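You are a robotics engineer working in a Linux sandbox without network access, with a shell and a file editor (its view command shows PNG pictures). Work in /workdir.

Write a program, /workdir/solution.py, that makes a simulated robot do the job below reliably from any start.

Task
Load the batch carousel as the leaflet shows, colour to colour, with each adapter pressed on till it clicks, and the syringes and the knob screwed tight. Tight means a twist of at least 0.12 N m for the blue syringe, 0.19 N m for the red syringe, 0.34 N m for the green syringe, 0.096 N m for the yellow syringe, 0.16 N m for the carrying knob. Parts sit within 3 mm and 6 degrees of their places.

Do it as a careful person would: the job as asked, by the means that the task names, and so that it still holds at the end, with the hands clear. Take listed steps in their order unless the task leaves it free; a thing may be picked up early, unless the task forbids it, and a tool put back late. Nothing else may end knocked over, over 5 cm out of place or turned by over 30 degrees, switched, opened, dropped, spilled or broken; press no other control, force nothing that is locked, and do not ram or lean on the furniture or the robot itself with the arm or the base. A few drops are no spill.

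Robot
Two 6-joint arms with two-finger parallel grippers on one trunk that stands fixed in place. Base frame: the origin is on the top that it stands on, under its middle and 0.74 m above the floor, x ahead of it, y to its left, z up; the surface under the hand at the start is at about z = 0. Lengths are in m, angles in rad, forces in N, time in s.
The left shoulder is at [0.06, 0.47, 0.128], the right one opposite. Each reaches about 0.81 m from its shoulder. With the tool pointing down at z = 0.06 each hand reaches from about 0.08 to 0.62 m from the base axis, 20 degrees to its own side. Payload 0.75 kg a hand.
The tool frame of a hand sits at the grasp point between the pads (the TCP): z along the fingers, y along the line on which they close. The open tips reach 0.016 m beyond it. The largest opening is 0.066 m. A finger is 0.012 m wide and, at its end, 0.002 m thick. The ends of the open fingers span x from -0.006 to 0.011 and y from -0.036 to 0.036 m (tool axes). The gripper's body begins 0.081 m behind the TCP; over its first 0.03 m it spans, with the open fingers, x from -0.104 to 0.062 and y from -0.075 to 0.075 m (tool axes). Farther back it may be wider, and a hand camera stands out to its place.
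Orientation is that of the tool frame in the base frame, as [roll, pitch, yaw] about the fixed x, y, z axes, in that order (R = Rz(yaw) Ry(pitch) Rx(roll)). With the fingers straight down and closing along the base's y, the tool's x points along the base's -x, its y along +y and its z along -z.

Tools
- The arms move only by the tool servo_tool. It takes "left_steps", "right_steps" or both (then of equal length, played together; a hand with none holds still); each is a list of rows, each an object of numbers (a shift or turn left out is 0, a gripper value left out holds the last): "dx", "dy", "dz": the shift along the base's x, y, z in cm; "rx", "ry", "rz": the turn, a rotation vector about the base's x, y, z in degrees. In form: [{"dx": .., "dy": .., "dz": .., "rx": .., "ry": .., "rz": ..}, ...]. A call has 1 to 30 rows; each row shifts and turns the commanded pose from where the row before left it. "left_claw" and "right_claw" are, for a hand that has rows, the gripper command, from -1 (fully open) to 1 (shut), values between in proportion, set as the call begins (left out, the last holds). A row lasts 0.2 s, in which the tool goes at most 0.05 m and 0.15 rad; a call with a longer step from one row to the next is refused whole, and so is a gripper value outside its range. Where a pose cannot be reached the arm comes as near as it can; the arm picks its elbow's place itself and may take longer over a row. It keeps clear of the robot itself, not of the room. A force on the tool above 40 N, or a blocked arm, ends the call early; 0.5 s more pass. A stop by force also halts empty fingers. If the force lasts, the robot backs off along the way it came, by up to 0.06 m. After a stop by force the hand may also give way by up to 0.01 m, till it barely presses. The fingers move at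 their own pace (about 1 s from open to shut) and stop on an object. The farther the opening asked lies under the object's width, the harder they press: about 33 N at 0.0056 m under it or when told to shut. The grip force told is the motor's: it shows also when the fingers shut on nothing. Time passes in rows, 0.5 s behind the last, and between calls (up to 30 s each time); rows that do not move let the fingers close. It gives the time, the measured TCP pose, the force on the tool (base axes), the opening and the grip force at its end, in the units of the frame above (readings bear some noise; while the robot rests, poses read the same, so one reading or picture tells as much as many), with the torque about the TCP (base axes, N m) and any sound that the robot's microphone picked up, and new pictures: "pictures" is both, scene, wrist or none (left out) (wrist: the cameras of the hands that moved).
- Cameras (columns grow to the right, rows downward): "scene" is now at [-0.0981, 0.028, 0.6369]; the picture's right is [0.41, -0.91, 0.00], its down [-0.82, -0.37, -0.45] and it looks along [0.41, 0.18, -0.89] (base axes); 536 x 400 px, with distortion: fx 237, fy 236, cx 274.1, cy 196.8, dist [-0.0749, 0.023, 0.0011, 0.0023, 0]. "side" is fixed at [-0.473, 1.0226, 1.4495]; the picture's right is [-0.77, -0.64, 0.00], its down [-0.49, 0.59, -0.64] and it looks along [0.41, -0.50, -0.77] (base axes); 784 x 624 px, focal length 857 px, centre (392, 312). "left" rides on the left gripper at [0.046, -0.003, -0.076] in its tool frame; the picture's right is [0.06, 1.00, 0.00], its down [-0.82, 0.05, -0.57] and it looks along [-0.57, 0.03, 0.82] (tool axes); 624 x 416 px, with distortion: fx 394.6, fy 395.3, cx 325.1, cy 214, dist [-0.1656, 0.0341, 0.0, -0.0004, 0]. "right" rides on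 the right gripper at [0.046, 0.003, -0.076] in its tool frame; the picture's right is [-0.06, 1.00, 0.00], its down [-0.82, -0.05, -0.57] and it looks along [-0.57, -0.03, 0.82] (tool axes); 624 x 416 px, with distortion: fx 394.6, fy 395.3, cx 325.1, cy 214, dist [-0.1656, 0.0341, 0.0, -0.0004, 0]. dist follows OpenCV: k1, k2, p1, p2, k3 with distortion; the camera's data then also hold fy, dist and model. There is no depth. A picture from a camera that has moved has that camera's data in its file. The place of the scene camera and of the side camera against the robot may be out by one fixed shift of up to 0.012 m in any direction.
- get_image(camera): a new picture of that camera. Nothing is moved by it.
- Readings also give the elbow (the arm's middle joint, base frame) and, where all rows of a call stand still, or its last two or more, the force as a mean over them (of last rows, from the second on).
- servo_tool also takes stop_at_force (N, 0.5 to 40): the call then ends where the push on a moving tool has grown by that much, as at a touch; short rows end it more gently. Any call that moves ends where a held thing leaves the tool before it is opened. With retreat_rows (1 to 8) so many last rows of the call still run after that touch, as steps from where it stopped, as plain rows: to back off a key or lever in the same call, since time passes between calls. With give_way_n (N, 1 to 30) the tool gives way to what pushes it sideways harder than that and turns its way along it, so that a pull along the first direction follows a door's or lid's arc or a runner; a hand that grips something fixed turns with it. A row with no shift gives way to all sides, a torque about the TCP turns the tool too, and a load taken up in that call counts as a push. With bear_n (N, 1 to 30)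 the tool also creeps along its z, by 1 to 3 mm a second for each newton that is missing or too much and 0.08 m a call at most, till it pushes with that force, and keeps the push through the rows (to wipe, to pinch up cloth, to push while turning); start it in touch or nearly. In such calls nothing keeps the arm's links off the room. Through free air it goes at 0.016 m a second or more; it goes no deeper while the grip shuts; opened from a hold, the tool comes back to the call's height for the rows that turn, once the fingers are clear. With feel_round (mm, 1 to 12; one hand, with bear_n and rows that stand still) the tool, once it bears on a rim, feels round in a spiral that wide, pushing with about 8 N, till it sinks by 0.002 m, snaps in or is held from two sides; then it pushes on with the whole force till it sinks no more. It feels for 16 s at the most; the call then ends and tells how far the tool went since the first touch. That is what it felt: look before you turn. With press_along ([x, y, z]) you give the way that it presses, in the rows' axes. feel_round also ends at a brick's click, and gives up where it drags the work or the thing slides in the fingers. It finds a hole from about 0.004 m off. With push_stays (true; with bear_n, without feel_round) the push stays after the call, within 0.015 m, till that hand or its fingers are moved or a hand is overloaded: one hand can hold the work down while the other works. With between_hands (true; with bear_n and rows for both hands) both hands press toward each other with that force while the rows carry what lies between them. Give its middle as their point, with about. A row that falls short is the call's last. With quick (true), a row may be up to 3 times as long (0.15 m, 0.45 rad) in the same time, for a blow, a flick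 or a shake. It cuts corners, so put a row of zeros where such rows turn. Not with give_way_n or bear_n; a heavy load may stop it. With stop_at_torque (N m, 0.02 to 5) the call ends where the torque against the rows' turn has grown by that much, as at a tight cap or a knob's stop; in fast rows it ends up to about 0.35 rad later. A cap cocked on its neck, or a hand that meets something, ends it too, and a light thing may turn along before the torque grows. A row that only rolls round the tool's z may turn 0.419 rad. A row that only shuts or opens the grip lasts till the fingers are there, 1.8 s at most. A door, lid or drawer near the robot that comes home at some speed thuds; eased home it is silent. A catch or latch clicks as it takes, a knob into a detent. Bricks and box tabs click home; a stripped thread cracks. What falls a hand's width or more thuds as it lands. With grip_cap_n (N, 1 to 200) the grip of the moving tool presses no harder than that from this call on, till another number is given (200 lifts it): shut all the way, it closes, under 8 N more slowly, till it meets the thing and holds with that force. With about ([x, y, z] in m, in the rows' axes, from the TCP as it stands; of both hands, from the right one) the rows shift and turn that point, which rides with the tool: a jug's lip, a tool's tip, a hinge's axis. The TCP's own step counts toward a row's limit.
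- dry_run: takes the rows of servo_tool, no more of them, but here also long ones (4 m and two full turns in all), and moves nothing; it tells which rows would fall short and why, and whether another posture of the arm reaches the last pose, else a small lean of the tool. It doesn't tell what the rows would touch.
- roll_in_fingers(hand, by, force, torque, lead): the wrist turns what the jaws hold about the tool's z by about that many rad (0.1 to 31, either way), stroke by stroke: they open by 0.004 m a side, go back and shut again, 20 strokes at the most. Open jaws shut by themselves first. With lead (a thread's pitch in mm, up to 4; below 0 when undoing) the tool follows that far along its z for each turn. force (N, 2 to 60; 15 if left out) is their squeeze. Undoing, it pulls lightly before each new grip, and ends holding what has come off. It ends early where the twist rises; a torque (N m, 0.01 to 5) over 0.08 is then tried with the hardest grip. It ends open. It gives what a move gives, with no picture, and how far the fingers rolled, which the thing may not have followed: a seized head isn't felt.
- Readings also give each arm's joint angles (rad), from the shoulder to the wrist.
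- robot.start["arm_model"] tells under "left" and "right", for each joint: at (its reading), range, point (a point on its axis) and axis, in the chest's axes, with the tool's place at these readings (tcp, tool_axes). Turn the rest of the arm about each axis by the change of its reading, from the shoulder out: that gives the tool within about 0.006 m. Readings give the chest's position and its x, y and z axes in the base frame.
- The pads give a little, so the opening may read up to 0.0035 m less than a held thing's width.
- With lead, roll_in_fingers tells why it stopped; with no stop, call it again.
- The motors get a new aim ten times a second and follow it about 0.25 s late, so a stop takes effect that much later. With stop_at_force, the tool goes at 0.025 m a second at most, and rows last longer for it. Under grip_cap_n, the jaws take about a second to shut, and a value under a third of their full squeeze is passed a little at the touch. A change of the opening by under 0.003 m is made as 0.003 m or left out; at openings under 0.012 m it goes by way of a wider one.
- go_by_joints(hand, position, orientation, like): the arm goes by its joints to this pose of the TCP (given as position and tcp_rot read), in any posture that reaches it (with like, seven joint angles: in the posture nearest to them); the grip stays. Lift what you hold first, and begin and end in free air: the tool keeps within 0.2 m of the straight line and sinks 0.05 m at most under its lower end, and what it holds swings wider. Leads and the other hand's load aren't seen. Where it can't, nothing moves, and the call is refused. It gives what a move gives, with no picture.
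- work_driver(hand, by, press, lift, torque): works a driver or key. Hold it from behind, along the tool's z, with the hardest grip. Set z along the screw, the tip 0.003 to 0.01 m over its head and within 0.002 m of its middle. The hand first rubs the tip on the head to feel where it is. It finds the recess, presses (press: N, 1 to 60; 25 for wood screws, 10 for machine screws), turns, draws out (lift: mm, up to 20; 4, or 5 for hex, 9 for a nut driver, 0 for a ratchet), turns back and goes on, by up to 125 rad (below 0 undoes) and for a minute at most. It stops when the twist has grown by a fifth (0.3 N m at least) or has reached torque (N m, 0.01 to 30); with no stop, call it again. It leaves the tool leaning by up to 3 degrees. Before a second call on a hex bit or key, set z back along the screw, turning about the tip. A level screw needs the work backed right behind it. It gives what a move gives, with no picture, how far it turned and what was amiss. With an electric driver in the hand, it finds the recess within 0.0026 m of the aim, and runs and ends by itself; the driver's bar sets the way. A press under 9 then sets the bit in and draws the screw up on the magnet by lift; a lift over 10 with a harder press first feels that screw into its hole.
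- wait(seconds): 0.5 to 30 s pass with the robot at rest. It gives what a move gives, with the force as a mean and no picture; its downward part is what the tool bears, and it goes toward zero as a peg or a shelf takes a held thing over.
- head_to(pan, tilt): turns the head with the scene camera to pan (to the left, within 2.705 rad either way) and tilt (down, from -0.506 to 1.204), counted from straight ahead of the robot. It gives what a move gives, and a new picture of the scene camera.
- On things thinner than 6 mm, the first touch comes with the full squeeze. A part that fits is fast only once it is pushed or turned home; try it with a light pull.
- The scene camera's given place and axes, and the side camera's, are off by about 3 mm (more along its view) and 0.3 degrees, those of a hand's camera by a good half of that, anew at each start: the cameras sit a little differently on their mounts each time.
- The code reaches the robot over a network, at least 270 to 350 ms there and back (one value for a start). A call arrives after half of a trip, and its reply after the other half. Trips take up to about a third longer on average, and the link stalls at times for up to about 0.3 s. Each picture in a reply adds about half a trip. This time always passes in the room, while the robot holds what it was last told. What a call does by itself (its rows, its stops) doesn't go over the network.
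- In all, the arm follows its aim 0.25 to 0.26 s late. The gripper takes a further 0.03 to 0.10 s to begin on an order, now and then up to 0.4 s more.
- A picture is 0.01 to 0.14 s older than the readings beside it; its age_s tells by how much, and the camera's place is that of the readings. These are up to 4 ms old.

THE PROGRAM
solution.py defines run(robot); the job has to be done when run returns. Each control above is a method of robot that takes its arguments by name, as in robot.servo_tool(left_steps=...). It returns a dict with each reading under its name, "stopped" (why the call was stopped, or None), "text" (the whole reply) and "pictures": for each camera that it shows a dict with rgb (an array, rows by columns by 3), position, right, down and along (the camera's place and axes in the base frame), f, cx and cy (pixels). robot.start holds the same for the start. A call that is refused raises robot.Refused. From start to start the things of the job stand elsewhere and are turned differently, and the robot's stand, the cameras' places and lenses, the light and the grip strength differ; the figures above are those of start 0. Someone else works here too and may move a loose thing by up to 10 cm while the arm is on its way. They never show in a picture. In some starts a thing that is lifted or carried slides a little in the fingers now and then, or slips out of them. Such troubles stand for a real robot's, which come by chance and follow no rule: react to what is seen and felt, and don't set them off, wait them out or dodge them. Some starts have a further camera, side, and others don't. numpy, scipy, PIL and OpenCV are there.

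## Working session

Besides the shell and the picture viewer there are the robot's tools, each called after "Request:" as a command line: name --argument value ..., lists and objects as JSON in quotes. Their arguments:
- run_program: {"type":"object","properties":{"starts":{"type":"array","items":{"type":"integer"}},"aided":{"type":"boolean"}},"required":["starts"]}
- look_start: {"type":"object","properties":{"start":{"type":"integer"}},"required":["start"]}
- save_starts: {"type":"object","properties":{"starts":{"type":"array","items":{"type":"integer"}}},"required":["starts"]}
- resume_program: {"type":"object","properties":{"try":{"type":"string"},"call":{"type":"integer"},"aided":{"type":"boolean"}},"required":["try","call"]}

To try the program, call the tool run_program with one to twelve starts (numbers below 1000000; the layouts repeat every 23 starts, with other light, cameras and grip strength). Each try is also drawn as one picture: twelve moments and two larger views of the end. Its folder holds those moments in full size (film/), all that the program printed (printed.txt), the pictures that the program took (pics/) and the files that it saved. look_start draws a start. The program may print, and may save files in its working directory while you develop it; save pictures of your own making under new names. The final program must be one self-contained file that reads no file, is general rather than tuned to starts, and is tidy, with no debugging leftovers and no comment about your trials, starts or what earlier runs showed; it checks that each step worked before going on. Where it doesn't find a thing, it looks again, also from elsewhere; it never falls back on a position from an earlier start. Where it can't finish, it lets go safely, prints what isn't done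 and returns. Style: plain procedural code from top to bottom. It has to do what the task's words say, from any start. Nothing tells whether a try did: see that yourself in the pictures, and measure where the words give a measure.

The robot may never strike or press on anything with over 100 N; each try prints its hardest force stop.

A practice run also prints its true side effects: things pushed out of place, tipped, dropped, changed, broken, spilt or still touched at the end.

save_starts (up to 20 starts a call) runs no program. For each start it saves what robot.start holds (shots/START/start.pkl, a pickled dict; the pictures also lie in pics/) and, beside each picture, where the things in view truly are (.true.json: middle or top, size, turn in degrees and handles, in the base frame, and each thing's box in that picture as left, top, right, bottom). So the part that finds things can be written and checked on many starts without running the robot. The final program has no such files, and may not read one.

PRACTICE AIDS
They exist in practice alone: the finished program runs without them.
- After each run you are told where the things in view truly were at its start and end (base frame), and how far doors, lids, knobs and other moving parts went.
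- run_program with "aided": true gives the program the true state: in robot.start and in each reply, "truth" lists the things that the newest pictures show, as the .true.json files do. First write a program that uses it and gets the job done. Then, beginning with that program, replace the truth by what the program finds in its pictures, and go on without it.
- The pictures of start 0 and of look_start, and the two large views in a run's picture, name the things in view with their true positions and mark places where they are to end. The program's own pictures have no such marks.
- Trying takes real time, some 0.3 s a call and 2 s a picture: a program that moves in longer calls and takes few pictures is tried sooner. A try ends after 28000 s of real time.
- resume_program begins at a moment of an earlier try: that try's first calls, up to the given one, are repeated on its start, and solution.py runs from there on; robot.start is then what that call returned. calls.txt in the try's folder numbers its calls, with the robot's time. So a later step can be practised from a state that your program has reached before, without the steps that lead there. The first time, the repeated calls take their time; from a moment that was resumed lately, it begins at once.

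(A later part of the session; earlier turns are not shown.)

```bash
cd /workdir; cat src/p3_vision.py src/p4_arm.py
```

```text
# ---------------------------------------------------------------- pictures and outline fitting

def make_view(picture):
    """A white-balanced picture with its lens data."""
    rgb = picture["rgb"].astype(np.float32)
    some = rgb[::3, ::3].reshape(-1, 3)
    bright = some.mean(1)
    grey = (bright > 80) & (some.max(1) < 245) & (np.ptp(some, axis=1) < 0.3 * bright)
    cast = np.median(some[grey] / bright[grey, None], axis=0) if grey.sum() > 200 else np.ones(3)
    u, _, v = np.linalg.svd(np.column_stack([picture["right"], picture["down"], picture["along"]]))
    return {"image": cv2.GaussianBlur(rgb / cast.astype(np.float32), (0, 0), 0.7),
            "free": np.full(rgb.shape[:2], 99, np.float32), "pose": frame(u @ v, picture["position"]),
            "f": np.array([picture["f"], picture.get("fy", picture["f"])]),
            "centre": np.array([picture["cx"], picture["cy"]]) - 0.5,
            "dist": np.array(picture.get("dist", np.zeros(5)), float)}


def distance_from_fingers(view, opening):
    """For each pixel of a hand's picture, how many pixels it lies from that hand's fingers."""
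    covered = np.zeros(view["free"].shape, np.uint8)
    for side in (-1, 1):
        corners = [(x * breadth, side * (opening / 2 + y), z) for x in (-1, 1)
                   for z, breadth, ys in ((0.018, 0.008, (-0.001, 0.005)), (-0.035, 0.028, (0.002, 0.034)),
                                          (-0.06, 0.028, (0.003, 0.045))) for y in ys]
        pixels = project(view, apply(inv(view["in_tool"]), corners))
        cv2.fillConvexPoly(covered, cv2.convexHull(pixels.astype(np.int32)), 1)
    dull = (view["image"].max(2) < 85) & (np.ptp(view["image"], axis=2) < 22)
    fingers = cv2.morphologyEx(covered & dull, cv2.MORPH_OPEN, np.ones((3, 3)))
    return cv2.distanceTransform(1 - fingers, cv2.DIST_L2, 3)


def project(view, points):
    """Pixels of points given in the camera's frame."""
    x = points[..., :2] / np.maximum(points[..., 2:], 1e-3)
    k1, k2, p1, p2, k3 = view["dist"]
    r2 = np.minimum((x ** 2).sum(-1, keepdims=True), 2.5)
    a, b = x[..., :1], x[..., 1:]
    skew = np.concatenate([2 * p1 * a * b + p2 * (r2 + 2 * a * a), p1 * (r2 + 2 * b * b) + 2 * p2 * a * b], -1)
    return (x * (1 + r2 * (k1 + r2 * (k2 + r2 * k3))) + skew) * view["f"] + view["centre"]


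def rays(view, pixels):
    """Lines of sight of pixels in the camera's frame."""
    pixels = np.asarray(pixels, float)
    x = (pixels - view["centre"]) / view["f"]
    one = np.ones(pixels.shape[:-1] + (1,))
    for _ in range(10):
        x = x + (pixels - project(view, np.concatenate([x, one], -1))) / view["f"]
    return np.concatenate([x, one], -1)


def sample(image, pixels):
    grid = pixels.astype(np.float32).reshape(-1, pixels.shape[-2], 2)
    values = cv2.remap(image, grid, None, cv2.INTER_LINEAR, borderMode=cv2.BORDER_REPLICATE)
    return values.reshape(pixels.shape[:-1] + image.shape[2:])


def cast_rays(sights, bodies):
    """Depth and material that lines of sight meet among (solid, pose in the camera's frame) bodies."""
    depth, material = np.full(len(sights), np.inf), np.full(len(sights), TABLE)
    for body, T in bodies:
        eye, d, profile = -T[:3, :3].T @ T[:3, 3], sights @ T[:3, :3], body["profile"]
        middle = (profile[:, 1].max() + profile[:, 1].min()) / 2
        away = eye - UP * middle
        size = (profile[:, 0] ** 2 + (profile[:, 1] - middle) ** 2).max()
        near = np.nonzero(away @ away - (d @ away) ** 2 / (d * d).sum(1) < size * 1.01)[0]
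        if not len(near):
            continue
        d = d[near]
        (r0, z0), (r1, z1) = profile[:-1].T, profile[1:].T
        flat = np.abs(z1 - z0) < 1e-7
        slope = (r1 - r0) / np.where(flat, 1, z1 - z0)
        r, dr = r0 + slope * (eye[2] - z0), slope * d[:, 2:]
        a = (d[:, :2] ** 2).sum(1, keepdims=True) - dr * dr
        b = (d[:, :2] @ eye[:2])[:, None] - r * dr
        with np.errstate(all="ignore"):
            root = np.sqrt(b * b - a * (eye[:2] @ eye[:2] - r * r))
            t = np.stack([(-b - root) / a, (-b + root) / a])
            z = eye[2] + t * d[:, 2:]
            wall = np.where((t > 0) & (z >= np.minimum(z0, z1)) & (z <= np.maximum(z0, z1)), t, np.inf).min(0)
            t = (z0 - eye[2]) / d[:, 2:]
            r = np.hypot(eye[0] + t * d[:, :1], eye[1] + t * d[:, 1:2])
            face = np.where((t > 0) & (r >= np.minimum(r0, r1)) & (r <= np.maximum(r0, r1)), t, np.inf)
        t = np.where(flat, face, wall)
        first, t = t.argmin(1), t.min(1)
        closer = t < depth[near]
        depth[near[closer]], material[near[closer]] = t[closer], body["material"][first[closer]]
    return depth, material


def outline(view, body, T, gap):
    """Points on a body's rims and side contours, gap pixels apart, with their tangents (its own frame)."""
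    profile, eye, out = body["profile"], -T[:3, :3].T @ T[:3, 3], []
    for i, (r, z) in enumerate(profile):
        density = view["f"][0] / max(length(eye - UP * z), 0.03) / gap
        if r > 0:
            a = np.linspace(0, 2 * np.pi, int(np.clip(2 * np.pi * r * density, 12, 160)), endpoint=False)
            out.append(np.column_stack([r * np.cos(a), r * np.sin(a), a * 0 + z, -np.sin(a), np.cos(a), a * 0]))
        dr, dz = profile[min(i + 1, len(profile) - 1)] - profile[i]
        if abs(dz) < 1e-6:
            continue
        cosine = (dz * r - dr * (z - eye[2])) / (dz * max(length(eye[:2]), 1e-6))
        if abs(cosine) < 1:
            count = max(1, int(np.hypot(dr, dz) * density))
            share = (np.arange(count)[:, None] + 0.5) / count
            for a in heading(eye) + np.arccos(cosine) * np.array([1, -1]):
                step = dr * level(a) + dz * UP
                out.append(np.hstack([r * level(a) + z * UP + share * step, share * 0 + unit(step)]))
    return np.vstack(out)


def edges(view, bodies, use, gap=3.0):
    """Where the first `use` bodies should show a border between two materials."""
    lines = [outline(view, body, T, gap) for body, T in bodies[:use]]
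    owner = np.repeat(np.arange(len(lines)), [len(line) for line in lines])
    own = np.vstack(lines)[:, :3]
    points = np.vstack([apply(T, line[:, :3]) for line, (_, T) in zip(lines, bodies)])
    ahead = points + 1e-4 * np.vstack([line[:, 3:] @ T[:3, :3].T for line, (_, T) in zip(lines, bodies)])
    pixels = project(view, points)
    keep = (points[:, 2] > 0.02) & (pixels > 3).all(1) & (pixels < np.array(view["free"].shape[::-1]) - 4).all(1)
    owner, own, points, ahead, pixels = owner[keep], own[keep], points[keep], ahead[keep], pixels[keep]
    normal = unit((project(view, ahead) - pixels)[:, ::-1] * [1, -1])
    sights = points / points[:, 2:]
    across = unit(np.cross(ahead / ahead[:, 2:] - sights, UP)) / view["f"][0]
    depth, material = cast_rays(np.vstack([sights + k * across for k in (-0.05, 0.05, -2.5, 2.5)]), bodies)
    depth, material = depth.reshape(4, -1), material.reshape(4, -1)
    look = np.where(material[:2].min(0) < TABLE, np.minimum(material, TABLE), material)
    keep = (depth[:2].min(0) > points[:, 2] - 0.003) & (look[0] != look[1]) & (look[:2] == look[2:]).all(0)
    keep &= (material[:2].min(0) < TABLE) | (material[:2] != GLASS).all(0)
    before, after = material[0, keep], material[1, keep]
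    tinted = np.minimum(before, after) < TABLE
    step = PAINT[after, 0] - PAINT[before, 0]
    return {"owner": owner[keep], "own": own[keep], "pixels": pixels[keep], "normal": normal[keep], "tinted": tinted,
            "contrast": np.where(tinted[:, None], unit(TINT[after] - TINT[before]), np.sign(step)[:, None] / 3),
            "signed": tinted | ((before != METAL) & (after != METAL)) | (np.maximum(before, after) >= RUBBER)}


def find_edges(view, edge, reach):
    """The picture's nearest matching border along each edge normal, with a weight."""
    s = np.arange(-reach - 1.5, reach + 1.6, 0.5)
    pixels = edge["pixels"][:, None] + s[None, :, None] * edge["normal"][:, None]
    values = (sample(view["image"], pixels) * edge["contrast"][:, None]).sum(2)
    rise, s = (values[:, 4:] - values[:, :-4]) / 2, s[2:-2]
    rise = np.where(edge["signed"][:, None], rise, np.abs(rise))
    peak = (rise[:, 1:-1] >= rise[:, :-2]) & (rise[:, 1:-1] > rise[:, 2:]) & (sample(view["free"], pixels)[:, 3:-3] > 4)
    score = np.where(peak, rise[:, 1:-1], 0) * np.exp(-0.5 * (s[1:-1] / (0.8 * reach)) ** 2)
    j, i = score.argmax(1) + 1, np.arange(len(score))
    a, b, c = rise[i, j - 1], rise[i, j], rise[i, j + 1]
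    offset = s[j] + 0.5 * np.clip(0.5 * (a - c) / np.minimum(a - 2 * b + c, -1e-6), -1, 1)
    return edge["pixels"] + offset[:, None] * edge["normal"], np.where(score.max(1) > 3, np.minimum(b / 12, 1), 0)


def fit_outline(view, scene, spread, use, reaches=(10, 6, 3, 2), start=None):
    """Fits the numbers x of scene(x), a list of bodies, to the picture; spread tells how far from 0 they may lie.

    Gives x, the share of the outline that matches, and the number of outline points in sight."""
    spread = np.array(spread, float)
    x = np.zeros(len(spread)) if start is None else np.array(start, float)
    for reach in reaches:
        edge = edges(view, scene(x), use)
        if len(edge["owner"]) < 8:
            return x, 0.0, 0
        found, weight = find_edges(view, edge, reach)

        def misses(numbers):
            poses = np.array([T for _, T in scene(numbers)[:use]])[edge["owner"]]
            points = np.einsum("nij,nj->ni", poses[:, :3, :3], edge["own"]) + poses[:, :3, 3]
            return ((project(view, points) - found) * edge["normal"]).sum(1)

        miss = misses(x)
        slopes = np.column_stack([misses(x + d) - miss for d in np.diag(spread / 1000)]) * 1000
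        step = np.zeros(len(x))
        for k in range(6):
            w = weight / (1 + ((miss + slopes @ step) / max(0.6, reach / 3 * 0.8 ** k)) ** 2) ** 2
            step = -np.linalg.solve(slopes.T @ (slopes * w[:, None]) + np.eye(len(x)),
                                    slopes.T @ (w * miss) + x / spread)
        x = x + step * spread
    in_sight = sample(view["free"], edge["pixels"]) > 4
    matches = (np.abs(miss + slopes @ step) < 1.2) & (weight > 0) & in_sight
    return x, matches.sum() / max(in_sight.sum(), 1), in_sight.sum()


def best_turn(view, bodies, use, reach):
    """The small turn of the camera's frame that lays an outline best on the picture, and the contrast along it."""
    edge = edges(view, bodies, use, gap=7)
    if len(edge["owner"]) < 8:
        return frame(), 0.0
    best = np.zeros(2)
    for step, span in ((3, reach), (1, 3)):
        steps = np.arange(-span, span + 1, step)
        shifts = np.stack(np.meshgrid(steps, steps), -1).reshape(-1, 2) + best
        pixels, half = edge["pixels"] + shifts[:, None], (step / 2 + 1) * edge["normal"]
        rise = ((sample(view["image"], pixels + half) - sample(view["image"], pixels - half)) * edge["contrast"]).sum(2)
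        rise = np.clip(np.where(edge["signed"], rise, 0.3 * np.abs(rise)), -40, 40)
        contrast = (rise * (sample(view["free"], pixels) > 3)).mean(1)
        best = shifts[contrast.argmax()]
    middle = edge["pixels"].mean(0)
    return frame(swing(rays(view, middle), rays(view, middle + best))), contrast.max()


def placed(T, bodies):
    return [(body, T @ pose) for body, pose in bodies]


def carousel_in_view(view, guess, reach):
    """The carousel's pose in the camera's frame, from a rough guess, and how well it fits."""
    for span in (reach, 12):
        guess = best_turn(view, placed(guess, CAROUSEL), len(CAROUSEL), span)[0] @ guess
    x, quality, _ = fit_outline(view, lambda x: placed(guess @ small(x), CAROUSEL), [0.01] * 3 + [0.06] * 3,
                                len(CAROUSEL), (16, 12, 8, 5, 3, 2))
    return guess @ small(x), quality


# ---------------------------------------------------------------- the arms

SHOULDER = {"left": np.array([0.06, 0.47, 0.128]), "right": np.array([0.06, -0.47, 0.128])}
UPPER_ARM, FOREARM, HAND, CRANK = np.hypot(0.3, 0.06), 0.3, 0.1997, np.arctan2(0.06, 0.3)
JOINT_LOW = np.array([-2.9, -1.7, 0.42, -2.6, 0.2, -3.0])
JOINT_HIGH = np.array([2.9, 1.17, 2.95, 2.6, 2.1, 3.0])
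JOINT_PLAY = np.array([4.5, 8.5, 8.5, 4.0, 4.0, 4.5]) / 1000
OPENING = 0.066
LENS, SIGHT = np.array([0.046, 0.0, -0.076]), unit([-0.33, 0, 0.94])

state = {}


def chain(hand, q):
    """The tool's pose at joint angles q, with a point on each joint's axis and the axes."""
    turret = rot_z(q[0])
    forearm = turret @ rot_y(q[1] + q[2])
    elbow = SHOULDER[hand] + UPPER_ARM * (turret @ rot_y(q[1] + CRANK))[:, 2]
    wrist = elbow + FOREARM * forearm[:, 2]
    rolled = forearm @ rot_z(q[3])
    R = rolled @ rot_y(q[4]) @ rot_z(q[5])
    return (frame(R, wrist + HAND * R[:, 2]), np.array([SHOULDER[hand], SHOULDER[hand], elbow, wrist, wrist, wrist]),
            np.array([UP, turret[:, 1], turret[:, 1], forearm[:, 2], rolled[:, 1], R[:, 2]]))


def forward(hand, q):
    return chain(hand, q)[0]


def backward(hand, T):
    """Joint angles for a tool pose, elbow up; the arm is stretched where the pose is out of reach."""
    wrist = T[:3, 3] - HAND * T[:3, 2] - SHOULDER[hand]
    lean = np.arccos(wrist[2] / length(wrist))
    d = np.clip(length(wrist), 0.02, UPPER_ARM + FOREARM - 1e-6)
    shoulder = lean - np.arccos((UPPER_ARM ** 2 + d * d - FOREARM ** 2) / (2 * UPPER_ARM * d)) - CRANK
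    forearm = lean + np.arccos((FOREARM ** 2 + d * d - UPPER_ARM ** 2) / (2 * FOREARM * d))
    M = (rot_z(heading(wrist)) @ rot_y(forearm)).T @ T[:3, :3]
    return np.array([heading(wrist), shoulder, forearm - shoulder, np.arctan2(M[1, 2], M[0, 2]),
                     np.arccos(np.clip(M[2, 2], -1, 1)), np.arctan2(M[2, 1], -M[2, 0])])


def told_pose(hand):
    reading = state["reading"]
    return frame(Rotation.from_euler("xyz", reading[hand + "_tcp_rot"]).as_matrix(), reading[hand + "_position"])


def joints(hand):
    return state["joints"][hand].copy()


def true_pose(hand, q, errors=None):
    """The tool's real pose at read joint angles. Errors: six joint offsets, the base's shift, the camera's seat."""
    errors = state["errors"][hand] if errors is None else errors
    return moved(forward(hand, q + errors[:6]), errors[6:9])


def tool(hand):
    return true_pose(hand, joints(hand))


def joints_for(hand, T):
    errors = state["errors"][hand]
    q = backward(hand, moved(T, -errors[6:9])) - errors[:6]
    q[5] = wrap(q[5])
    return q


def in_range(q):
    return bool((q >= JOINT_LOW).all() and (q <= JOINT_HIGH).all())


def width(hand):
    return state["reading"][hand + "_width"]


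def ask(control, **arguments):
    """Calls a control of the robot and keeps its readings."""
    reply = getattr(state["robot"], control)(**arguments)
    if "left_position" in reply:
        note_readings(reply)
    return reply


def note_readings(reply):
    state["reading"] = reply
    state["joints"] = {hand: backward(hand, told_pose(hand)) for hand in SHOULDER}


def play(hand, path, **options):
    """Shifts the arm's command along a list of joint angles; gives why it was stopped, if it was."""
    poses = [forward(hand, q) for q in path]
    rows = []
    for a, b in zip(poses, poses[1:]):
        step = np.r_[(b[:3, 3] - a[:3, 3]) * 100, np.degrees(rotvec(b[:3, :3] @ a[:3, :3].T))]
        parts = int(max(length(step[:3]) / 4.9, length(step[3:]) / 8.5)) + 1
        rows += [dict(zip(("dx", "dy", "dz", "rx", "ry", "rz"), (step / parts).round(4).tolist()))] * parts
    pictures = options.pop("pictures", "none")
    while rows:
        batch, rows = rows[:30], rows[30:]
        reply = ask("servo_tool", **{hand + "_steps": batch}, pictures="none" if rows else pictures, **options)
        if reply["stopped"]:
            return reply["stopped"]
    return None


def paced(hand, way, speed):
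    """A dense list of joint angles thinned to one a row, easing in and out."""
    poses = [forward(hand, q) for q in way]
    cost = [max(length(b[:3, 3] - a[:3, 3]) / (0.2 * speed), length(rotvec(b[:3, :3] @ a[:3, :3].T)) / 0.135, 1e-6)
            for a, b in zip(poses, poses[1:])]
    passed = np.r_[0, np.cumsum(cost)]
    count = int(passed[-1]) + (3 if passed[-1] > 1 else 1)
    rates = np.minimum(np.minimum(np.arange(count) + 1, count - np.arange(count)) / 3, 1)
    marks = np.r_[0, np.cumsum(rates)] / rates.sum() * passed[-1]
    return np.column_stack([np.interp(marks, passed, column) for column in np.transpose(way)])


def follow(hand, way, speed=0.2, **options):
    """Moves along joint angles, leading each joint by its friction play and easing the lead off at the end."""
    path = paced(hand, way, speed)
    moving = np.ptp(path, axis=0) > 0.0009
    lead = np.sign(np.diff(path, axis=0)) * JOINT_PLAY * moving
    path[:, ~moving] = path[0, ~moving]
    return play(hand, [path[0], *(path[1:] + lead), path[-1] + lead[-1], path[-1] + lead[-1], path[-1]], **options)


def joint_line(a, b):
    return np.linspace(a, b, int(np.abs(b - a).max() / 0.08) + 2)


def straight_line(hand, a, b):
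    """Joint angles that take the tool straight from joint angles a to b."""
    A, B = forward(hand, a), forward(hand, b)
    turn = rotvec(B[:3, :3] @ A[:3, :3].T)
    count = int(max(length(B[:3, 3] - A[:3, 3]) / 0.01, length(turn) / 0.08)) + 2
    return np.unwrap([backward(hand, frame(rot(turn * s) @ A[:3, :3], A[:3, 3] + s * (B[:3, 3] - A[:3, 3])))
                      for s in np.linspace(0, 1, count)], axis=0)


def off_by(hand, T):
    """How far the tool is from a pose, in m; a degree counts as much as a millimetre."""
    miss = six(inv(tool(hand)) @ T)
    return max(length(miss[:3]), length(miss[3:]) * 0.057)


def go_straight(hand, T, speed=0.1, within=None, **options):
    """Moves straight to a pose; with `within`, corrects till the tool is that near."""
    for _ in range(5):
        stopped = follow(hand, straight_line(hand, joints(hand), joints_for(hand, T)), speed, **options)
        if stopped or within is None or off_by(hand, T) < within:
            break
    return stopped


def set_fingers(hand, opening, **options):
    claw = float(np.clip(1 - 2 * opening / OPENING, -1, 1))
    return ask("servo_tool", **{hand + "_steps": [{}], hand + "_claw": claw}, pictures="none", **options)


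def camera_pose(hand, view, errors=None):
    errors = state["errors"][hand] if errors is None else errors
    return true_pose(hand, view["joints"], errors) @ small(errors[9:]) @ view["mount"]


def snap(hand):
    """A new picture of a hand's camera, with the camera's real pose in the tool's frame and in the room."""
    view = make_view(ask("get_image", camera=hand)["pictures"][hand])
    view["mount"] = state["mount"][hand]
    view["joints"] = state["joints"][hand] = backward(hand, view["pose"] @ inv(view["mount"]))
    view["pose"] = camera_pose(hand, view)
    view["in_tool"] = small(state["errors"][hand][9:]) @ view["mount"]
    view["free"] = distance_from_fingers(view, width(hand))
    return view


def looking_at(point, R, distance):
    """The tool pose with axes R that shows a point between the fingers, that far from the camera."""
    return frame(R, point - R @ (LENS + distance * SIGHT))
```

```bash
cd /workdir; cat src/p5_find.py src/p7_survey.py
```

```text
# ---------------------------------------------------------------- finding things in pictures

def colour_mask(image, c):
    """Where a picture shows one of the four paints."""
    tint = image - image.mean(-1, keepdims=True)
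    strength = length(tint)
    return (tint @ unit(TINT[c]) > 0.93 * strength) & (strength > 0.28 * image.mean(-1) + 6)


def on_level(view, pixels, height):
    """Where lines of sight meet a level."""
    sights, eye = rays(view, pixels) @ view["pose"][:3, :3].T, view["pose"][:3, 3]
    return eye + sights * (height - eye[2]) / np.minimum(sights[..., 2:], -1e-3)


def find_carousel(view):
    """The carousel's pose from its four rings anywhere in a picture, or None."""
    cell, xs, ys = 0.003, np.arange(-0.1, 0.8, 0.003), np.arange(-0.6, 0.8, 0.003)
    places = np.stack(np.broadcast_arrays(xs[:, None], ys[None], PLATE_TOP + 0.005), -1)
    plan = sample(view["image"], project(view, apply(inv(view["pose"]), places)))
    radius = np.hypot(*np.mgrid[-12:13, -12:13]) * cell
    ring, hole = np.abs(radius - 0.025) < 0.003, radius < 0.016
    rings = {colour: cv2.filter2D(colour_mask(plan, c).astype(np.float32), -1, ring / ring.sum() - hole / hole.sum())
             for colour, c in COLOURS.items()}
    best, pose = 0.0, None
    for yaw in np.radians(np.arange(0, 360, 4)):
        score = sum(np.roll(np.maximum(rings[colour], 0), -np.rint(rot_z(yaw) @ ring_place(colour) / cell)[:2].astype(int),
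                            (0, 1)) for colour in COLOURS)
        if score.max() > best:
            i, j = np.unravel_index(score.argmax(), score.shape)
            best, pose = score.max(), frame(rot_z(yaw), [xs[i], ys[j], 0])
    state["dbg"] = best  #DBG
    return pose if best > 1.5 else None


def resting_pose(middle, along, yaw, lean):
    """The pose of a part that leans toward a heading and has the point `along` its axis at `middle`."""
    R = rot_z(yaw) @ rot_y(lean)
    return frame(R, middle - along * R[:, 2])


def lean_of(pose):
    return np.arccos(np.clip(pose[2, 2], -1, 1))


def share_in_sight(view, body, pose):
    """How much of a body lies within the picture and not behind the fingers."""
    pixels = project(view, apply(inv(view["pose"]) @ pose, body["skin"][::5]))
    inside = (pixels > 3).all(1) & (pixels < np.array(view["free"].shape[::-1]) - 4).all(1)
    return (inside & (sample(view["free"], pixels) > 3)).mean()


def shifted_onto(view, body, pose, along, reach):
    """A pose shifted on its level so that the outline lies best on the picture, and the contrast along it."""
    seen = inv(view["pose"]) @ pose
    turn, contrast = best_turn(view, [(body, seen)], 1, reach)
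    middle = apply(pose, UP * along)
    return moved(pose, on_level(view, project(view, apply(turn @ seen, UP * along)), middle[2]) - middle), contrast


def fit_resting(view, body, pose, along, others=(), reaches=(8, 4, 2)):
    """Fits a resting part to the picture; gives its pose, the share of the outline that matches and its points."""
    middle, yaw, lean, camera = apply(pose, UP * along), heading(pose[:3, 2]), lean_of(pose), inv(view["pose"])
    lying = 0.3 < lean < 2.8
    spread = [0.005, 0.005, 0.001, 0.1, 0.02] if lying else [0.005, 0.005, 0.0002, 1e-6, 1e-6]
    others = placed(camera, others)

    def pose_at(x):
        return resting_pose(middle + x[:3], along, yaw + x[3], lean + x[4])

    x, quality, count = fit_outline(view, lambda x: [(body, camera @ pose_at(x))] + others, spread, 1, reaches)
    return pose_at(x), quality, count


def blobs(view, c):
    """Middles of the patches of a paint, or of black."""
    if c == BLACK:
        dark = view["image"].max(2) < 0.5 * np.median(view["image"][view["free"] > 0])
        mask = dark & (np.ptp(view["image"], axis=2) < 12) & (view["free"] > 3)
    else:
        mask = colour_mask(view["image"], c)
    mask = cv2.morphologyEx(mask.astype(np.uint8), cv2.MORPH_OPEN, np.ones((4, 4)))
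    density = cv2.GaussianBlur(mask.astype(np.float32), (0, 0), 7)
    density += cv2.GaussianBlur(density, (0, 0), 10) / 10
    peaks = (density == cv2.dilate(density, np.ones((21, 21)))) & (density > 0.35)
    return np.argwhere(peaks)[:, ::-1].astype(float)


# How parts may rest: lean in degrees, and the middle of the paint along the axis and over the table.
USUAL_RESTS = {"cup": [(0, 0.013, 0.013)], "vial": [(0, 0.018, 0.018)], "adapter": [(0, 0.008, 0.008)],
               "syringe": [(90, 0.064, 0.010), (0, 0.064, 0.072)], "knob": [(85, 0.059, 0.0145)]}


def explain(view, pixel, c, kinds):
    """The part that best explains a blob: quality, outline points, kind and pose."""
    guesses = []
    for kind in kinds:
        body = shape_of(kind, c)
        for lean, along, height in USUAL_RESTS[kind]:
            middle = on_level(view, pixel, height)
            yaws = np.radians(np.arange(0, 360, 20) if lean % 180 else [0])
            poses = [resting_pose(middle, along, yaw, np.radians(lean)) for yaw in yaws]
            tries = [shifted_onto(view, body, pose, along, 9) for pose in poses if share_in_sight(view, body, pose) > 0.7]
            for pose, contrast in sorted(tries, key=lambda t: -t[1])[:2]:
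                pose, quality, count = fit_resting(view, body, pose, along)
                guesses.append((quality * share_in_sight(view, body, pose), count, kind, pose, contrast))
    return sorted(guesses, key=lambda g: -g[0])


def features(view):
    """Lines of sight of a picture's distinct spots, in the room's axes, with their descriptions."""
    grey = np.clip(view["image"].mean(2), 0, 255).astype(np.uint8)
    spots, looks = cv2.SIFT_create(contrastThreshold=0.02).detectAndCompute(grey, (view["free"] > 6).astype(np.uint8))
    sights = unit(rays(view, np.array([spot.pt for spot in spots]).reshape(-1, 2)) @ view["pose"][:3, :3].T)
    return view["pose"][:3, 3], sights, looks


def triangulate(first, second):
    """Points that two pictures' features have in common."""
    (a, u, look_a), (b, v, look_b) = first, second
    if min(len(u), len(v)) < 2:
        return np.zeros((0, 3))
    pairs = np.array([(m.queryIdx, m.trainIdx) for m, n in cv2.BFMatcher().knnMatch(look_a, look_b, k=2)
                      if m.distance < 0.75 * n.distance], int).reshape(-1, 2)
    u, v = u[pairs[:, 0]], v[pairs[:, 1]]
    across = np.cross(u, v)
    square = np.maximum((across ** 2).sum(1), 1e-9)
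    s, t = (np.cross(b - a, v) * across).sum(1) / square, (np.cross(b - a, u) * across).sum(1) / square
    good = (np.abs(unit(across) @ (b - a)) < 0.003) & (square > 0.01) & (np.minimum(s, t) > 0.1) & (s < 0.8)
    return (a + s[:, None] * u)[good]
# ---------------------------------------------------------------- calibration and survey

def over_table(hand, turn, reach, pitch=0):
    """Joint angles that hold a hand high over the table, its arm turned by so many degrees."""
    yaw = np.radians(turn)
    return joints_for(hand, frame(pointing(yaw, np.radians(pitch)), SHOULDER[hand] + reach * level(yaw) + UP * 0.125))


def resting(hand):
    return over_table(hand, 5 if hand == "left" else 35, 0.24)


def carousel_poses(hand, centre):
    """Tool poses that show the carousel from many sides; the right hand has to look from afar."""
    yaw = heading(centre - SHOULDER[hand])
    if hand == "left":
        return [looking_at(centre, pointing(yaw + np.radians(turn), np.radians(pitch)), distance)
                for turn, pitch, distance in ((0, 0, 0.28), (0, -22, 0.24), (90, -25, 0.25), (90, 20, 0.25),
                                              (0, 20, 0.25), (-90, 20, 0.25), (-90, -25, 0.25))]
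    poses = []
    for turn, pitch, spin in ((0, 23, 0), (-15, 26, 60), (0, 36, 0), (12, 26, -60)):
        R = pointing(yaw + np.radians(turn), np.radians(pitch)) @ rot(SIGHT * np.radians(spin))
        choices = [looking_at(centre, R, distance) for distance in np.arange(0.3, 0.6, 0.02)]
        poses += [T for T in choices if in_range(joints_for(hand, T))][:1]
    return poses


def fit_errors(hand, sightings):
    """Fits an arm's errors to sightings of the carousel. The left arm defines the room, so it also places the carousel."""
    if hand == "left":
        spread = np.r_[0, 0.008, 0.008, [0.05] * 3, 0, 0, 0.003, [0.002] * 3, [0.003] * 3, 0.02, 0.02, 0, 0, 0, 0.05]
    else:
        spread = np.r_[0.02, 0.006, 0.006, [0.05] * 3, 0.008, 0.008, 0.003, [0.002] * 3, [0.003] * 3, [0] * 6]
    noise = np.array([0.0004] * 3 + [0.002] * 3) * (1 if hand == "left" else 2)

    def misses(x):
        carousel = inv(state["carousel"] @ small((x * spread)[15:]))
        return np.array([six(carousel @ camera_pose(hand, view, (x * spread)[:15]) @ T) / noise for view, T in sightings])

    x = least_squares(lambda x: np.r_[misses(x).ravel(), x], np.zeros(21), loss="soft_l1", f_scale=2).x
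    print("calibrated", hand, len(sightings), np.sqrt((misses(x) ** 2).mean()).round(2))  #DBG
    state["errors"][hand] = (x * spread)[:15]
    state["carousel"] = state["carousel"] @ small((x * spread)[15:])


def calibrate(hand):
    """Finds where a hand and its camera really are against their readings; tells whether that worked."""
    sightings = []
    for T in carousel_poses(hand, state["carousel"][:3, 3] + UP * 0.024):
        follow(hand, joint_line(joints(hand), joints_for(hand, T)))
        tag("cal")  #DBG
        view = snap(hand)
        guess = inv(view["pose"]) @ state["carousel"]
        seen, quality = carousel_in_view(view, guess, 60)
        if quality > 0.65:
            sightings.append(({"joints": view["joints"], "mount": view["mount"]}, seen))
    if len(sightings) >= 3:
        fit_errors(hand, sightings)
    return len(sightings) >= 3


SURVEY = {"left": [(turn, 0.22, 22) for turn in (10, -12, -34, -56)] + [(turn, 0.22, -12) for turn in (-105, -80, -52, -24, 5)],
          "right": [(turn, 0.33, -12) for turn in (75, 55, 35)] + [(turn, 0.27, 22) for turn in (52, 35, 18)]}
```

```bash
cd /workdir; cat dev/e1.py dev/lib.py dev/dbg.py dev/sv.py dev/lg.py solution.py; ls runs
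```

```text
from lib import *
def begin(robot):
    state.update(robot=Spy(robot),reading=robot.start,errors={h:np.zeros(15) for h in SHOULDER}); note_readings(robot.start) if 'left_position' in robot.start else ask('wait',seconds=.5)
    if 'left' in robot.start.get('pictures',{}) and 'right' in robot.start['pictures']: state['mount']={h:inv(told_pose(h))@make_view(robot.start['pictures'][h],True)['told'] for h in SHOULDER}
def tag(t): state['robot'].tag=t
def goj(h,T,**k): return follow(h,joint_line(joints(h),joints_for(h,T)),**k)
def az(h,p): return heading(np.array(p)-SHOULDER[h])
def calib_left(C):
    h='left'; c=C[:3,3]+UP*.024; a=az(h,c); D=[]
    goj(h,frame(pointing(a),[c[0],c[1],.25]))
    for yaw,pitch,d in ((0,0,.28),(0,-25,.22),(90,-25,.25),(90,20,.25),(0,20,.25),(-90,20,.25),(-90,-25,.25)):
        goj(h,looking_at(c,pointing(a+np.radians(yaw),np.radians(pitch)),d)); tag('cal'); v=snap(h)
        T,q=carousel_in_view(v,inv(v['pose'])@C,60)
        if q>.7: D.append(({k:v[k] for k in('joints','mount')},T))
    sig=np.r_[1e-6,.008,.008,.05,.05,.05,1e-6,1e-6,.003,[.002]*3,[.003]*3,.02,.02,1e-6,1e-6,1e-6,.05]
    def res(x,pr=True):
        y=x*sig; R=np.array([six(v['mount']@inv(camera_pose(h,v,y[:15]))@C@small(y[15:])@inv(T)@inv(v['mount'])) for v,T in D])
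        return np.r_[(R/([.0004]*3+[.002]*3)).ravel(),x] if pr else R
    s=least_squares(res,np.zeros(21)); y=s.x*sig; state['errors'][h]=y[:15]; state['C']=C@small(y[15:])
    print('cal',len(D),show(np.sqrt((res(s.x,False)**2).mean(0))),np.degrees(y[:6]),y[6:9]*1000,show(y[9:15]))
def locate(h,body,P,others=(),reach=30,name=''):
    tag('locate '+name); v=snap(h); Wi=inv(v['pose']); T=best_turn(v,[(body,Wi@P)],1,reach)@Wi@P
    p=(v['pose']@T)[:3,3]; o=v['pose'][:3,3]; p=o+(p-o)*(P[2,3]-o[2])/(p[2]-o[2]); P1=frame(P[:3,:3],p)
    x,q,n=fit_outline(v,lambda x:[(body,Wi@moved(P1,x))]+placed(Wi,others),[.005,.005,.0003],1,(8,5,3,2))
    print('locate',name,(moved(P1,x)[:3,3]*1000),round(q,2),n); return moved(P1,x)
def in_hand(h,body,G,name=''):
    tag('held '+name); v=snap(h); Ci=inv(v['in_tool']); m=frame(None,inv(G)[:3,3])
    f=lambda x:small(x)@G
    x,q,n=fit_outline(v,lambda x:[(body,Ci@f(x))],[.003,.003,.003,.02,.05,1e-5],1,(20,12,8,5,3,2))
    print('held',name,show(x),round(q,2),n,'width',width(h)); cv2.imwrite(f'held_{state["robot"].n}.png',draw(v,[(body,Ci@f(x))])); return f(x)
def report(h,T,name):
    r=state['reading']; A=tool(h); print(name,state['robot'].n,'err',show(np.r_[A[:3,3]-T[:3,3],rotvec(A[:3,:3]@T[:3,:3].T)]),'F',r[h+'_contact_force'],'w',width(h),r['stopped'])
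def keep(): pickle.dump({k:v for k,v in state.items() if k not in('robot','reading','joints')},open(f'state_{state["robot"].n}.pkl','wb')); print('STATE',state['robot'].n)
def restore(p): state.update(pickle.load(open(p,'rb')))
def truth(names):
    r=ask('get_image',camera='scene')
    for t in r['truth']:
        if any(n in t['name'] for n in names): print('   truth',t['name'],t['centre'],t['yaw'],t['tilt'])
def calib_right():
    h='right'; C=state['C']; c=C[:3,3]+UP*.024; a=az(h,c); D=[]
    goj(h,frame(pointing(a),[.28,-.15,.25]))
    for daz,tilt,spin in ((0,42,0),(-15,45,60),(0,55,0),(12,45,-60)):
        R=pointing(a+np.radians(daz),np.radians(tilt-19.3)); R=rot(R@unit([-.33,0,.94])*np.radians(spin))@R
        for d in np.arange(.3,.6,.02):
            T=looking_at(c,R,d)
            if in_range(joints_for(h,T)): break
        else: print('unreachable'); continue
        goj(h,T); tag('cal'); v=snap(h); T,q=carousel_in_view(v,inv(v['pose'])@C,60); print('R',d,q)
        if q>.7: D.append(({k:v[k] for k in('joints','mount')},T))
    sig=np.r_[.02,.006,.006,.05,.05,.05,.008,.008,.003,[.002]*3,[.003]*3]
    def res(x,pr=True):
        y=x*sig; R=np.array([six(inv(C)@camera_pose(h,v,y)@T) for v,T in D])
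        return np.r_[(R/([.0008]*3+[.004]*3)).ravel(),x] if pr else R
    s=least_squares(res,np.zeros(15)); y=s.x*sig; state['errors'][h]=y
    print('cal',len(D),show(np.sqrt((res(s.x,False)**2).mean(0))),np.degrees(y[:6]),y[6:9]*1000,show(y[9:15]))
    goj(h,frame(pointing(a),[.28,-.15,.25]))
def lying(p,a,mid,tilt=0):
    R=rot_z(a)@rot_y(np.pi/2-tilt); return frame(R,np.array(p)-R[:,2]*mid)
def locate_lying(h,body,P,mid,reach=30,name=''):
    tag('locate '+name); v=snap(h); Wi=inv(v['pose']); T=best_turn(v,[(body,Wi@P)],1,reach)@Wi@P
    p=apply(v['pose']@T,UP*mid); o=v['pose'][:3,3]; p=o+(p-o)*(apply(P,UP*mid)[2]-o[2])/(p[2]-o[2]); a=heading(P[:3,2]); t=np.arcsin(P[2,2])
    f=lambda x:lying(p+x[:3],a+x[3],mid,t+x[4])
    x,q,n=fit_outline(v,lambda x:[(body,Wi@f(x))],[.005,.005,.002,.1,.05],1,(12,8,5,3,2))
    print('locate',name,(p+x[:3])*1000,np.degrees([a+x[3],t+x[4]]),round(q,2),n); cv2.imwrite(f'loc_{state["robot"].n}.png',draw(v,[(body,Wi@f(x))])); return f(x)
def stack(h,col,tr):
    C=state['C']; ring=apply(C,ring_place(col))
    for kind,name,gz,seat,over in (('cup',' vial cup',.026,0,.0075),('vial',' vial',.040,.005,.019),('adapter',' vial adapter',.018,.0525,.0095)):
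        body=shape_of(kind,COLOURS[col]); P=frame(None,tr[col+name]['centre'][:2]+[0]); R=pointing(az(h,P[:3,3]))
        goj(h,frame(R,P[:3,3]+UP*.16)); go_straight(h,frame(R,P[:3,3]+UP*(gz+.05)))
        P=locate(h,body,P,reach=60,name=kind); T=frame(R,P[:3,3]+UP*gz)
        go_straight(h,raised(T,.01)); go_straight(h,T,within=.0012); G=inv(tool(h))@P
        set_fingers(h,0); go_straight(h,raised(T,.13)); G=in_hand(h,body,G,kind)
        R=pointing(az(h,ring)); R=swing(R@G[:3,2],UP)@R; T=frame(R,ring+UP*seat-R@G[:3,3])
        goj(h,frame(R,[*T[:2,3],.17])); go_straight(h,raised(T,over+.008),within=.0008)
        go_straight(h,raised(T,-.002),speed=.03); report(h,T,'down'); print(state['reading'].get('heard'))
        for k in range(5):
            if kind!='adapter' or state['reading'].get('heard'): break
            go_straight(h,raised(tool(h),-.004),speed=.03); report(h,T,'more'); print(state['reading'].get('heard'))
        set_fingers(h,.066); go_straight(h,frame(R,[*T[:2,3],.17]))
    truth([col+' vial'])
def plan_meet(G,gz):
    best=None
    for x in (.25,.32):
      for y in (-.05,.0,.05):
        for hd in (60,80,100,120):
          for el in (35,45,55):
            a=level(np.radians(hd))*np.cos(np.radians(el))+UP*np.sin(np.radians(el))
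            zr=unit(-UP+a*a[2]); s=np.sign(G[0,2]); TR=frame(np.column_stack([s*a,np.cross(zr,s*a),zr]),[x,y,.22]); P=TR@G
            for f in (1,-1):
                zl=-P[:3,2]; yl=unit(np.cross(np.cross(zl,zr),zl))*f; TL=frame(np.column_stack([np.cross(yl,zl),yl,zl]),apply(P,UP*gz))
                qs=[joints_for('right',TR),joints_for('left',TL),joints_for('left',TL@frame(None,[0,0,-.08]))]
                m=min(min((q-JOINT_LOW).min(),(JOINT_HIGH-q).min()) for q in qs)
                if best is None or m>best[0]: best=(m,TR,TL,(x,y,hd,el,f),qs)
    print('meet',best[0],best[3],best[4][0],best[4][1]); return best[1],best[2]
def handover(body,GR,gz,opening):
    TR,TL=plan_meet(GR,gz); goj('right',TR); goj('right',TR); h='left'
    P=tool('right')@GR; rel=inv(TR@GR)@TL; back=frame(None,[0,0,-.07])
    goj(h,P@rel@back); report(h,P@rel@back,'front')
    for d in (.035,0):
        tag('meet'); v=snap(h); Wi=inv(v['pose']); mid=frame(None,UP*.06); f=lambda x:P@mid@small(x)@inv(mid)
        x,q,n=fit_outline(v,lambda x:[(body,Wi@f(x))],[.005,.005,.005,.02,.02,1e-5],1,(20,12,8,5,3,2)); print('meet',show(x),q,n); P=f(x)
        cv2.imwrite(f'meet_{state["robot"].n}.png',draw(v,[(body,Wi@P)]))
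        if d==0: set_fingers(h,opening)
        T=P@rel@frame(None,[0,0,-d]); go_straight(h,T,speed=.06,within=.001); report(h,T,'in')
    snap(h); keep(); set_fingers(h,0); report(h,T,'shut'); G=inv(tool(h))@P; snap(h)
    set_fingers('right',.05); report(h,T,'given'); go_straight('right',tool('right')@frame(None,[0,0,-.07])); goj('right',frame(pointing(.5),[.28,-.3,.25]))
    return in_hand(h,body,G)
def tl(r,names):
    return ' '.join(f"{t['name'].split()[-1][:3]} z{t['centre'][2]*1000:.0f} y{t['yaw']:.0f} t{t['tilt']}" for t in r.get('truth',[]) if any(n in t['name'] for n in names))
def turn(h,deg,n=4,**k):
    z=told_pose(h)[:3,2]
    return ask('servo_tool',**{h+'_steps':[dict(zip(('rx','ry','rz'),(z*deg/n).tolist()))]*n+[{}]},pictures='none',**k)
def line(r,names,h='left'):
    print(state['robot'].n,np.degrees(joints(h)[5]).round(1),(tool(h)[:3,3]*1000).round(1),r[h+'_ft_torque'][2],r[h+'_contact_force'],width(h),r.get('heard'),r['stopped'],tl(r,names))
def stack_bodies(c): return [(shape_of('adapter',c),frame(None,UP*-.0214)),(shape_of('vial',c),frame(None,UP*(-.0214-.0475))),(shape_of('syringe',c),frame())]
def plan_hold(G,gz,j6=-1.5):
    best=None
    for x in (.25,.32):
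      for y in (-.05,.0,.05):
        for hd in (60,80,100,120):
          for el in (45,55,65):
            a=level(np.radians(hd))*np.cos(np.radians(el))+UP*np.sin(np.radians(el)); zr=unit(-UP+a*a[2])
            TR=frame(np.column_stack([-a,np.cross(zr,-a),zr]),[x,y,.2]); P=frame(swing(UP,a),TR[:3,3]-a*gz)
            for it in range(2):
                q=joints_for('left',P@inv(G)); P=P@frame(rot_z(q[5]-j6))
            TL=P@inv(G); qs=[joints_for('left',TL),joints_for('right',TR),joints_for('right',TR@frame(None,[0,0,-.08]))]
            m=min(min((q-JOINT_LOW).min(),(JOINT_HIGH-q).min()) for q in qs)
            if best is None or m>best[0]: best=(m,TR,TL,(x,y,hd,el),qs)
    print('hold',best[0],best[3],best[4][0],best[4][1]); return best[1],best[2]
def hold_stack(c,G):
    gz=-.0214+.007; TR,TL=plan_hold(G,gz); goj('left',TL); goj('left',TL); h='right'; B=stack_bodies(c)
    P=tool('left')@G; rel=inv(TL@G)@TR; set_fingers(h,.066); goj(h,P@rel@frame(None,[0,0,-.08]))
    for d in (.035,0):
        tag('hold'); v=snap(h); Wi=inv(v['pose']); f=lambda x:P@small(x)
        x,q,n=fit_outline(v,lambda x:placed(Wi@f(x),B),[.005,.005,.005,.02,.02,1e-5],3,(20,12,8,5,3,2)); print('hold',show(x),q,n); P=f(x)
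        cv2.imwrite(f'meet_{state["robot"].n}.png',draw(v,placed(Wi@P,B)))
        T=P@rel@frame(None,[0,0,-d]); go_straight(h,T,speed=.06,within=.001); report(h,T,'in')
    set_fingers(h,0); report(h,T,'shut'); snap(h); keep()

def hold2(c,G,gz,cap=200,deep=0):
    TR,TL=plan_hold(G,gz); goj('left',TL); goj('left',TL); h='right'; B=stack_bodies(c)
    P=tool('left')@G; rel=inv(TL@G)@TR; goj(h,P@rel@frame(None,[0,0,-.07]))
    for d in (.03,-deep):
        tag('hold'); v=snap(h); Wi=inv(v['pose']); f=lambda x:P@small(x)
        x,q,n=fit_outline(v,lambda x:placed(Wi@f(x),B),[.005,.005,.005,.02,.02,1e-5],3,(20,12,8,5,3,2)); P=f(x)
        T=P@rel@frame(None,[0,0,-d]); go_straight(h,T,speed=.06,within=.001)
    set_fingers(h,0,grip_cap_n=cap); ask('wait',seconds=1); report(h,T,'shut'); snap(h)
def tz(r,h='left'): return round(-np.array(r[h+'_ft_torque'])@told_pose(h)[:3,2],3)
def twist_test():
    for tq in (.25,.35,.45,.55,.7):
        q0=joints('left')[5]; t0=tz(state['reading']); r=turn('left',24,12,stop_at_torque=round(max(tq-t0,.05),2)); a=tz(r); st=r['stopped']; dq=np.degrees(joints('left')[5]-q0)
        print(' aim',tq,'from',t0,'turned',dq.round(1),'now',a,[tz(ask('wait',seconds=.5)) for _ in range(3)],st,width('right'),r['right_grasp_force'],r['left_contact_force'],r.get('heard'))
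        if not st: break
    set_fingers('right',.066,grip_cap_n=200); go_straight('right',tool('right')@frame(None,[0,0,-.07]))
import sys,glob; sys.path.insert(0,'/workdir/dev')
from dbg import *
for _f in sorted(glob.glob('/workdir/src/p[1-9]*.py')): exec(compile(open(_f).read(),_f,'exec'))
def mounts(L):
    note_readings(L[0][3]); state['mount']={h:inv(told_pose(h))@make_view(pic(L[0][3],h))['pose'] for h in SHOULDER}
def view_of(r,h,errors=None,opening=.066):
    v=make_view(pic(r,h))
    if h=='scene': return v
    errors=np.zeros(15) if errors is None else errors
    v['mount']=state['mount'][h]; v['joints']=backward(h,v['pose']@inv(v['mount']))
    v['pose']=camera_pose(h,v,errors); v['in_tool']=small(errors[9:])@v['mount']; v['free']=distance_from_fingers(v,opening)
    return v
def draw(view,bodies,use=None,sc=2,im=None,col=(255,0,255)):
    if im is None: im=cv2.resize(np.clip(view['image'],0,255).astype(np.uint8)[:,:,::-1],None,fx=sc,fy=sc,interpolation=cv2.INTER_CUBIC).copy()
    if bodies:
        for p in edges(view,bodies,use or len(bodies))['pixels']:
            cv2.circle(im,(int(((p[0]+.5)*sc-.5)*16),int(((p[1]+.5)*sc-.5)*16)),12,col,-1,cv2.LINE_AA,4)
    return im
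def tag(t):
    if 'robot' in state: state['robot'].tag=t
import pickle,os,time,json,numpy as np,cv2
np.set_printoptions(precision=2,suppress=True,linewidth=200)
class Spy:
    def __init__(s,robot):
        s.r=robot; s.start=robot.start; s.Refused=robot.Refused; s.n=0; s.f=open('log.pkl','wb'); s.tag=''; s.keep('start',{},robot.start)
    def keep(s,name,k,r):
        r=dict(r)
        if r.get('pictures'): r['pictures']={c:dict(p,rgb=cv2.imencode('.png',p['rgb'],[cv2.IMWRITE_PNG_COMPRESSION,1])[1]) for c,p in r['pictures'].items()}
        pickle.dump((name,s.tag,k,r),s.f); s.f.flush()
    def __getattr__(s,name):
        def f(**k):
            r=getattr(s.r,name)(**k); s.n+=1; s.keep(name,k,r); return r
        return f
def load(path):
    L=[]; f=open(path if path.endswith('.pkl') else path+'/log.pkl','rb')
    while True:
        try: L.append(pickle.load(f))
        except Exception: break
    return L
def pic(r,c):
    p=r['pictures'][c]; return dict(p,rgb=cv2.imdecode(p['rgb'],1)) if p['rgb'].ndim<3 else p
def show(x): return np.r_[x[:3]*1000,np.degrees(x[3:])]
from lib import *
from crop import tile
NAME={v:k for k,v in COLOURS.items()}
def truth_of(L):
    T={}
    for e in L:
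        for t in e[3].get('truth',[]) or []: T.setdefault(t['name'],t)
    return T
def tname(kind,c): return NAME[c]+{'cup':' vial cup','vial':' vial','adapter':' vial adapter','syringe':' syringe'}[kind]
def session(s,pre='017'):
    d=f'runs/{pre}_start{s}'; L=load(d); state.update(pickle.load(open(d+'/state.pkl','rb'))); T=truth_of(L)
    V=[]
    for e in L:
        if e[0]=='get_image' and e[1] in('survey','cal'):
            h=list(e[3]['pictures'])[0]; v=view_of(e[3],h,state['errors'][h]); v['tag']=e[1]; v['hand']=h; V.append(v)
    return T,V
def to_mine(T,V):
    off=state['carousel'][:2,3]-T['batch carousel']['centre'][:2]; A=[];B=[]
    for v in V:
        if v['hand']!='left': continue
        for c in range(4):
            for kind in('cup','adapter'):
                t=T.get(tname(kind,c))
                if not t: continue
                P=frame(None,[*(t['centre'][:2]+off),0])
                if length(P[:3,3]-v['pose'][:3,3])>.42: continue
                P,k=shifted_onto(v,shape_of(kind,c),P,.01,12)
                if k<15: continue
                P,q,n=fit_resting(v,shape_of(kind,c),P,.01)
                if q>.9 and n>45: A.append(t['centre'][:2]); B.append(P[:2,3])
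    A=np.array(A);B=np.array(B); f=lambda x:apply(frame(rot_z(x[2]),[x[0],x[1],0]),np.c_[A,A[:,0]*0])[:,:2]-B
    x=least_squares(lambda x:f(x).ravel(),[0,0,0],loss='soft_l1',f_scale=.001).x
    return frame(rot_z(x[2]),[x[0],x[1],0]),np.sqrt((f(x)**2).mean())
def zoom(v,bodies,p,r=45,sc=4):
    c=np.clip(project(v,apply(inv(v["pose"]),p)).astype(int),0,[623,415]); im=draw(v,bodies,sc=sc)
    return np.pad(im,((r*sc,r*sc),(r*sc,r*sc),(0,0)))[c[1]*sc:(c[1]+2*r)*sc,c[0]*sc:(c[0]+2*r)*sc]
import pickle,sys,cv2,numpy as np
# usage: lg.py log out cols scale cam idx...
sys.path.insert(0,"dev"); from dbg import load,pic
L=load(sys.argv[1]);out=sys.argv[2];cols=int(sys.argv[3]);sc=float(sys.argv[4]);cams=sys.argv[5].split(',')
idx=[]
for a in sys.argv[6:]:
    if '-' in a: x,y=a.split('-'); idx+=range(int(x),min(int(y)+1,len(L)))
    else: idx.append(int(a))
ims=[]
for i in idx:
    for cam in cams:
        p=L[i][3].get('pictures',{}).get(cam)
        if p is None: continue
        p=pic(L[i][3],cam)
        im=cv2.resize(p['rgb'][:,:,::-1],None,fx=sc,fy=sc,interpolation=cv2.INTER_CUBIC if sc>1 else cv2.INTER_AREA).copy()
        cv2.putText(im,f'{i} {L[i][1]}',(3,14),0,0.5,(0,255,255),1); ims.append(im)
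H=max(i.shape[0] for i in ims);W=max(i.shape[1] for i in ims)
ims=[np.pad(i,((0,H-i.shape[0]),(0,W-i.shape[1]),(0,0))) for i in ims]
while len(ims)%cols: ims.append(ims[0]*0)
cv2.imwrite(out,np.vstack([np.hstack(ims[r:r+cols]) for r in range(0,len(ims),cols)]))
import sys; sys.path.insert(0,'/workdir/dev')
from e1 import *
def run(robot):
    begin(robot)
    for h in ('right','left'): follow(h,joint_line(joints(h),resting(h)))
    tag('scene'); v=make_view(ask('get_image',camera='scene')['pictures']['scene'],False); v['pose']=v['told']
    state['carousel']=find_carousel(v)
    for h in ('left','right'):
        calibrate(h)
        follow(h,joint_line(joints(h),over_table(h,*SURVEY[h][0])))
        for s in SURVEY[h]:
            follow(h,joint_line(joints(h),over_table(h,*s))); tag('survey'); snap(h)
        follow(h,joint_line(joints(h),resting(h)))
    pickle.dump({k:v for k,v in state.items() if k not in('robot','reading','joints')},open('state.pkl','wb'))
003_start7
004_start2
005_start2
005_start25
006_start10
006_start17
006_start28
006_start5
007_start17
008_start17
009_start17
010_start17
011_start17
012_start17
013_start17
014_start17
015_start0
015_start1
015_start11
015_start12
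015_start13
015_start14
015_start15
015_start3
015_start4
015_start6
015_start8
015_start9
016_start17
017_start23
017_start24
017_start25
017_start26
017_start27
017_start28
017_start29
017_start30
017_start31
017_start32
017_start33
017_start34
```

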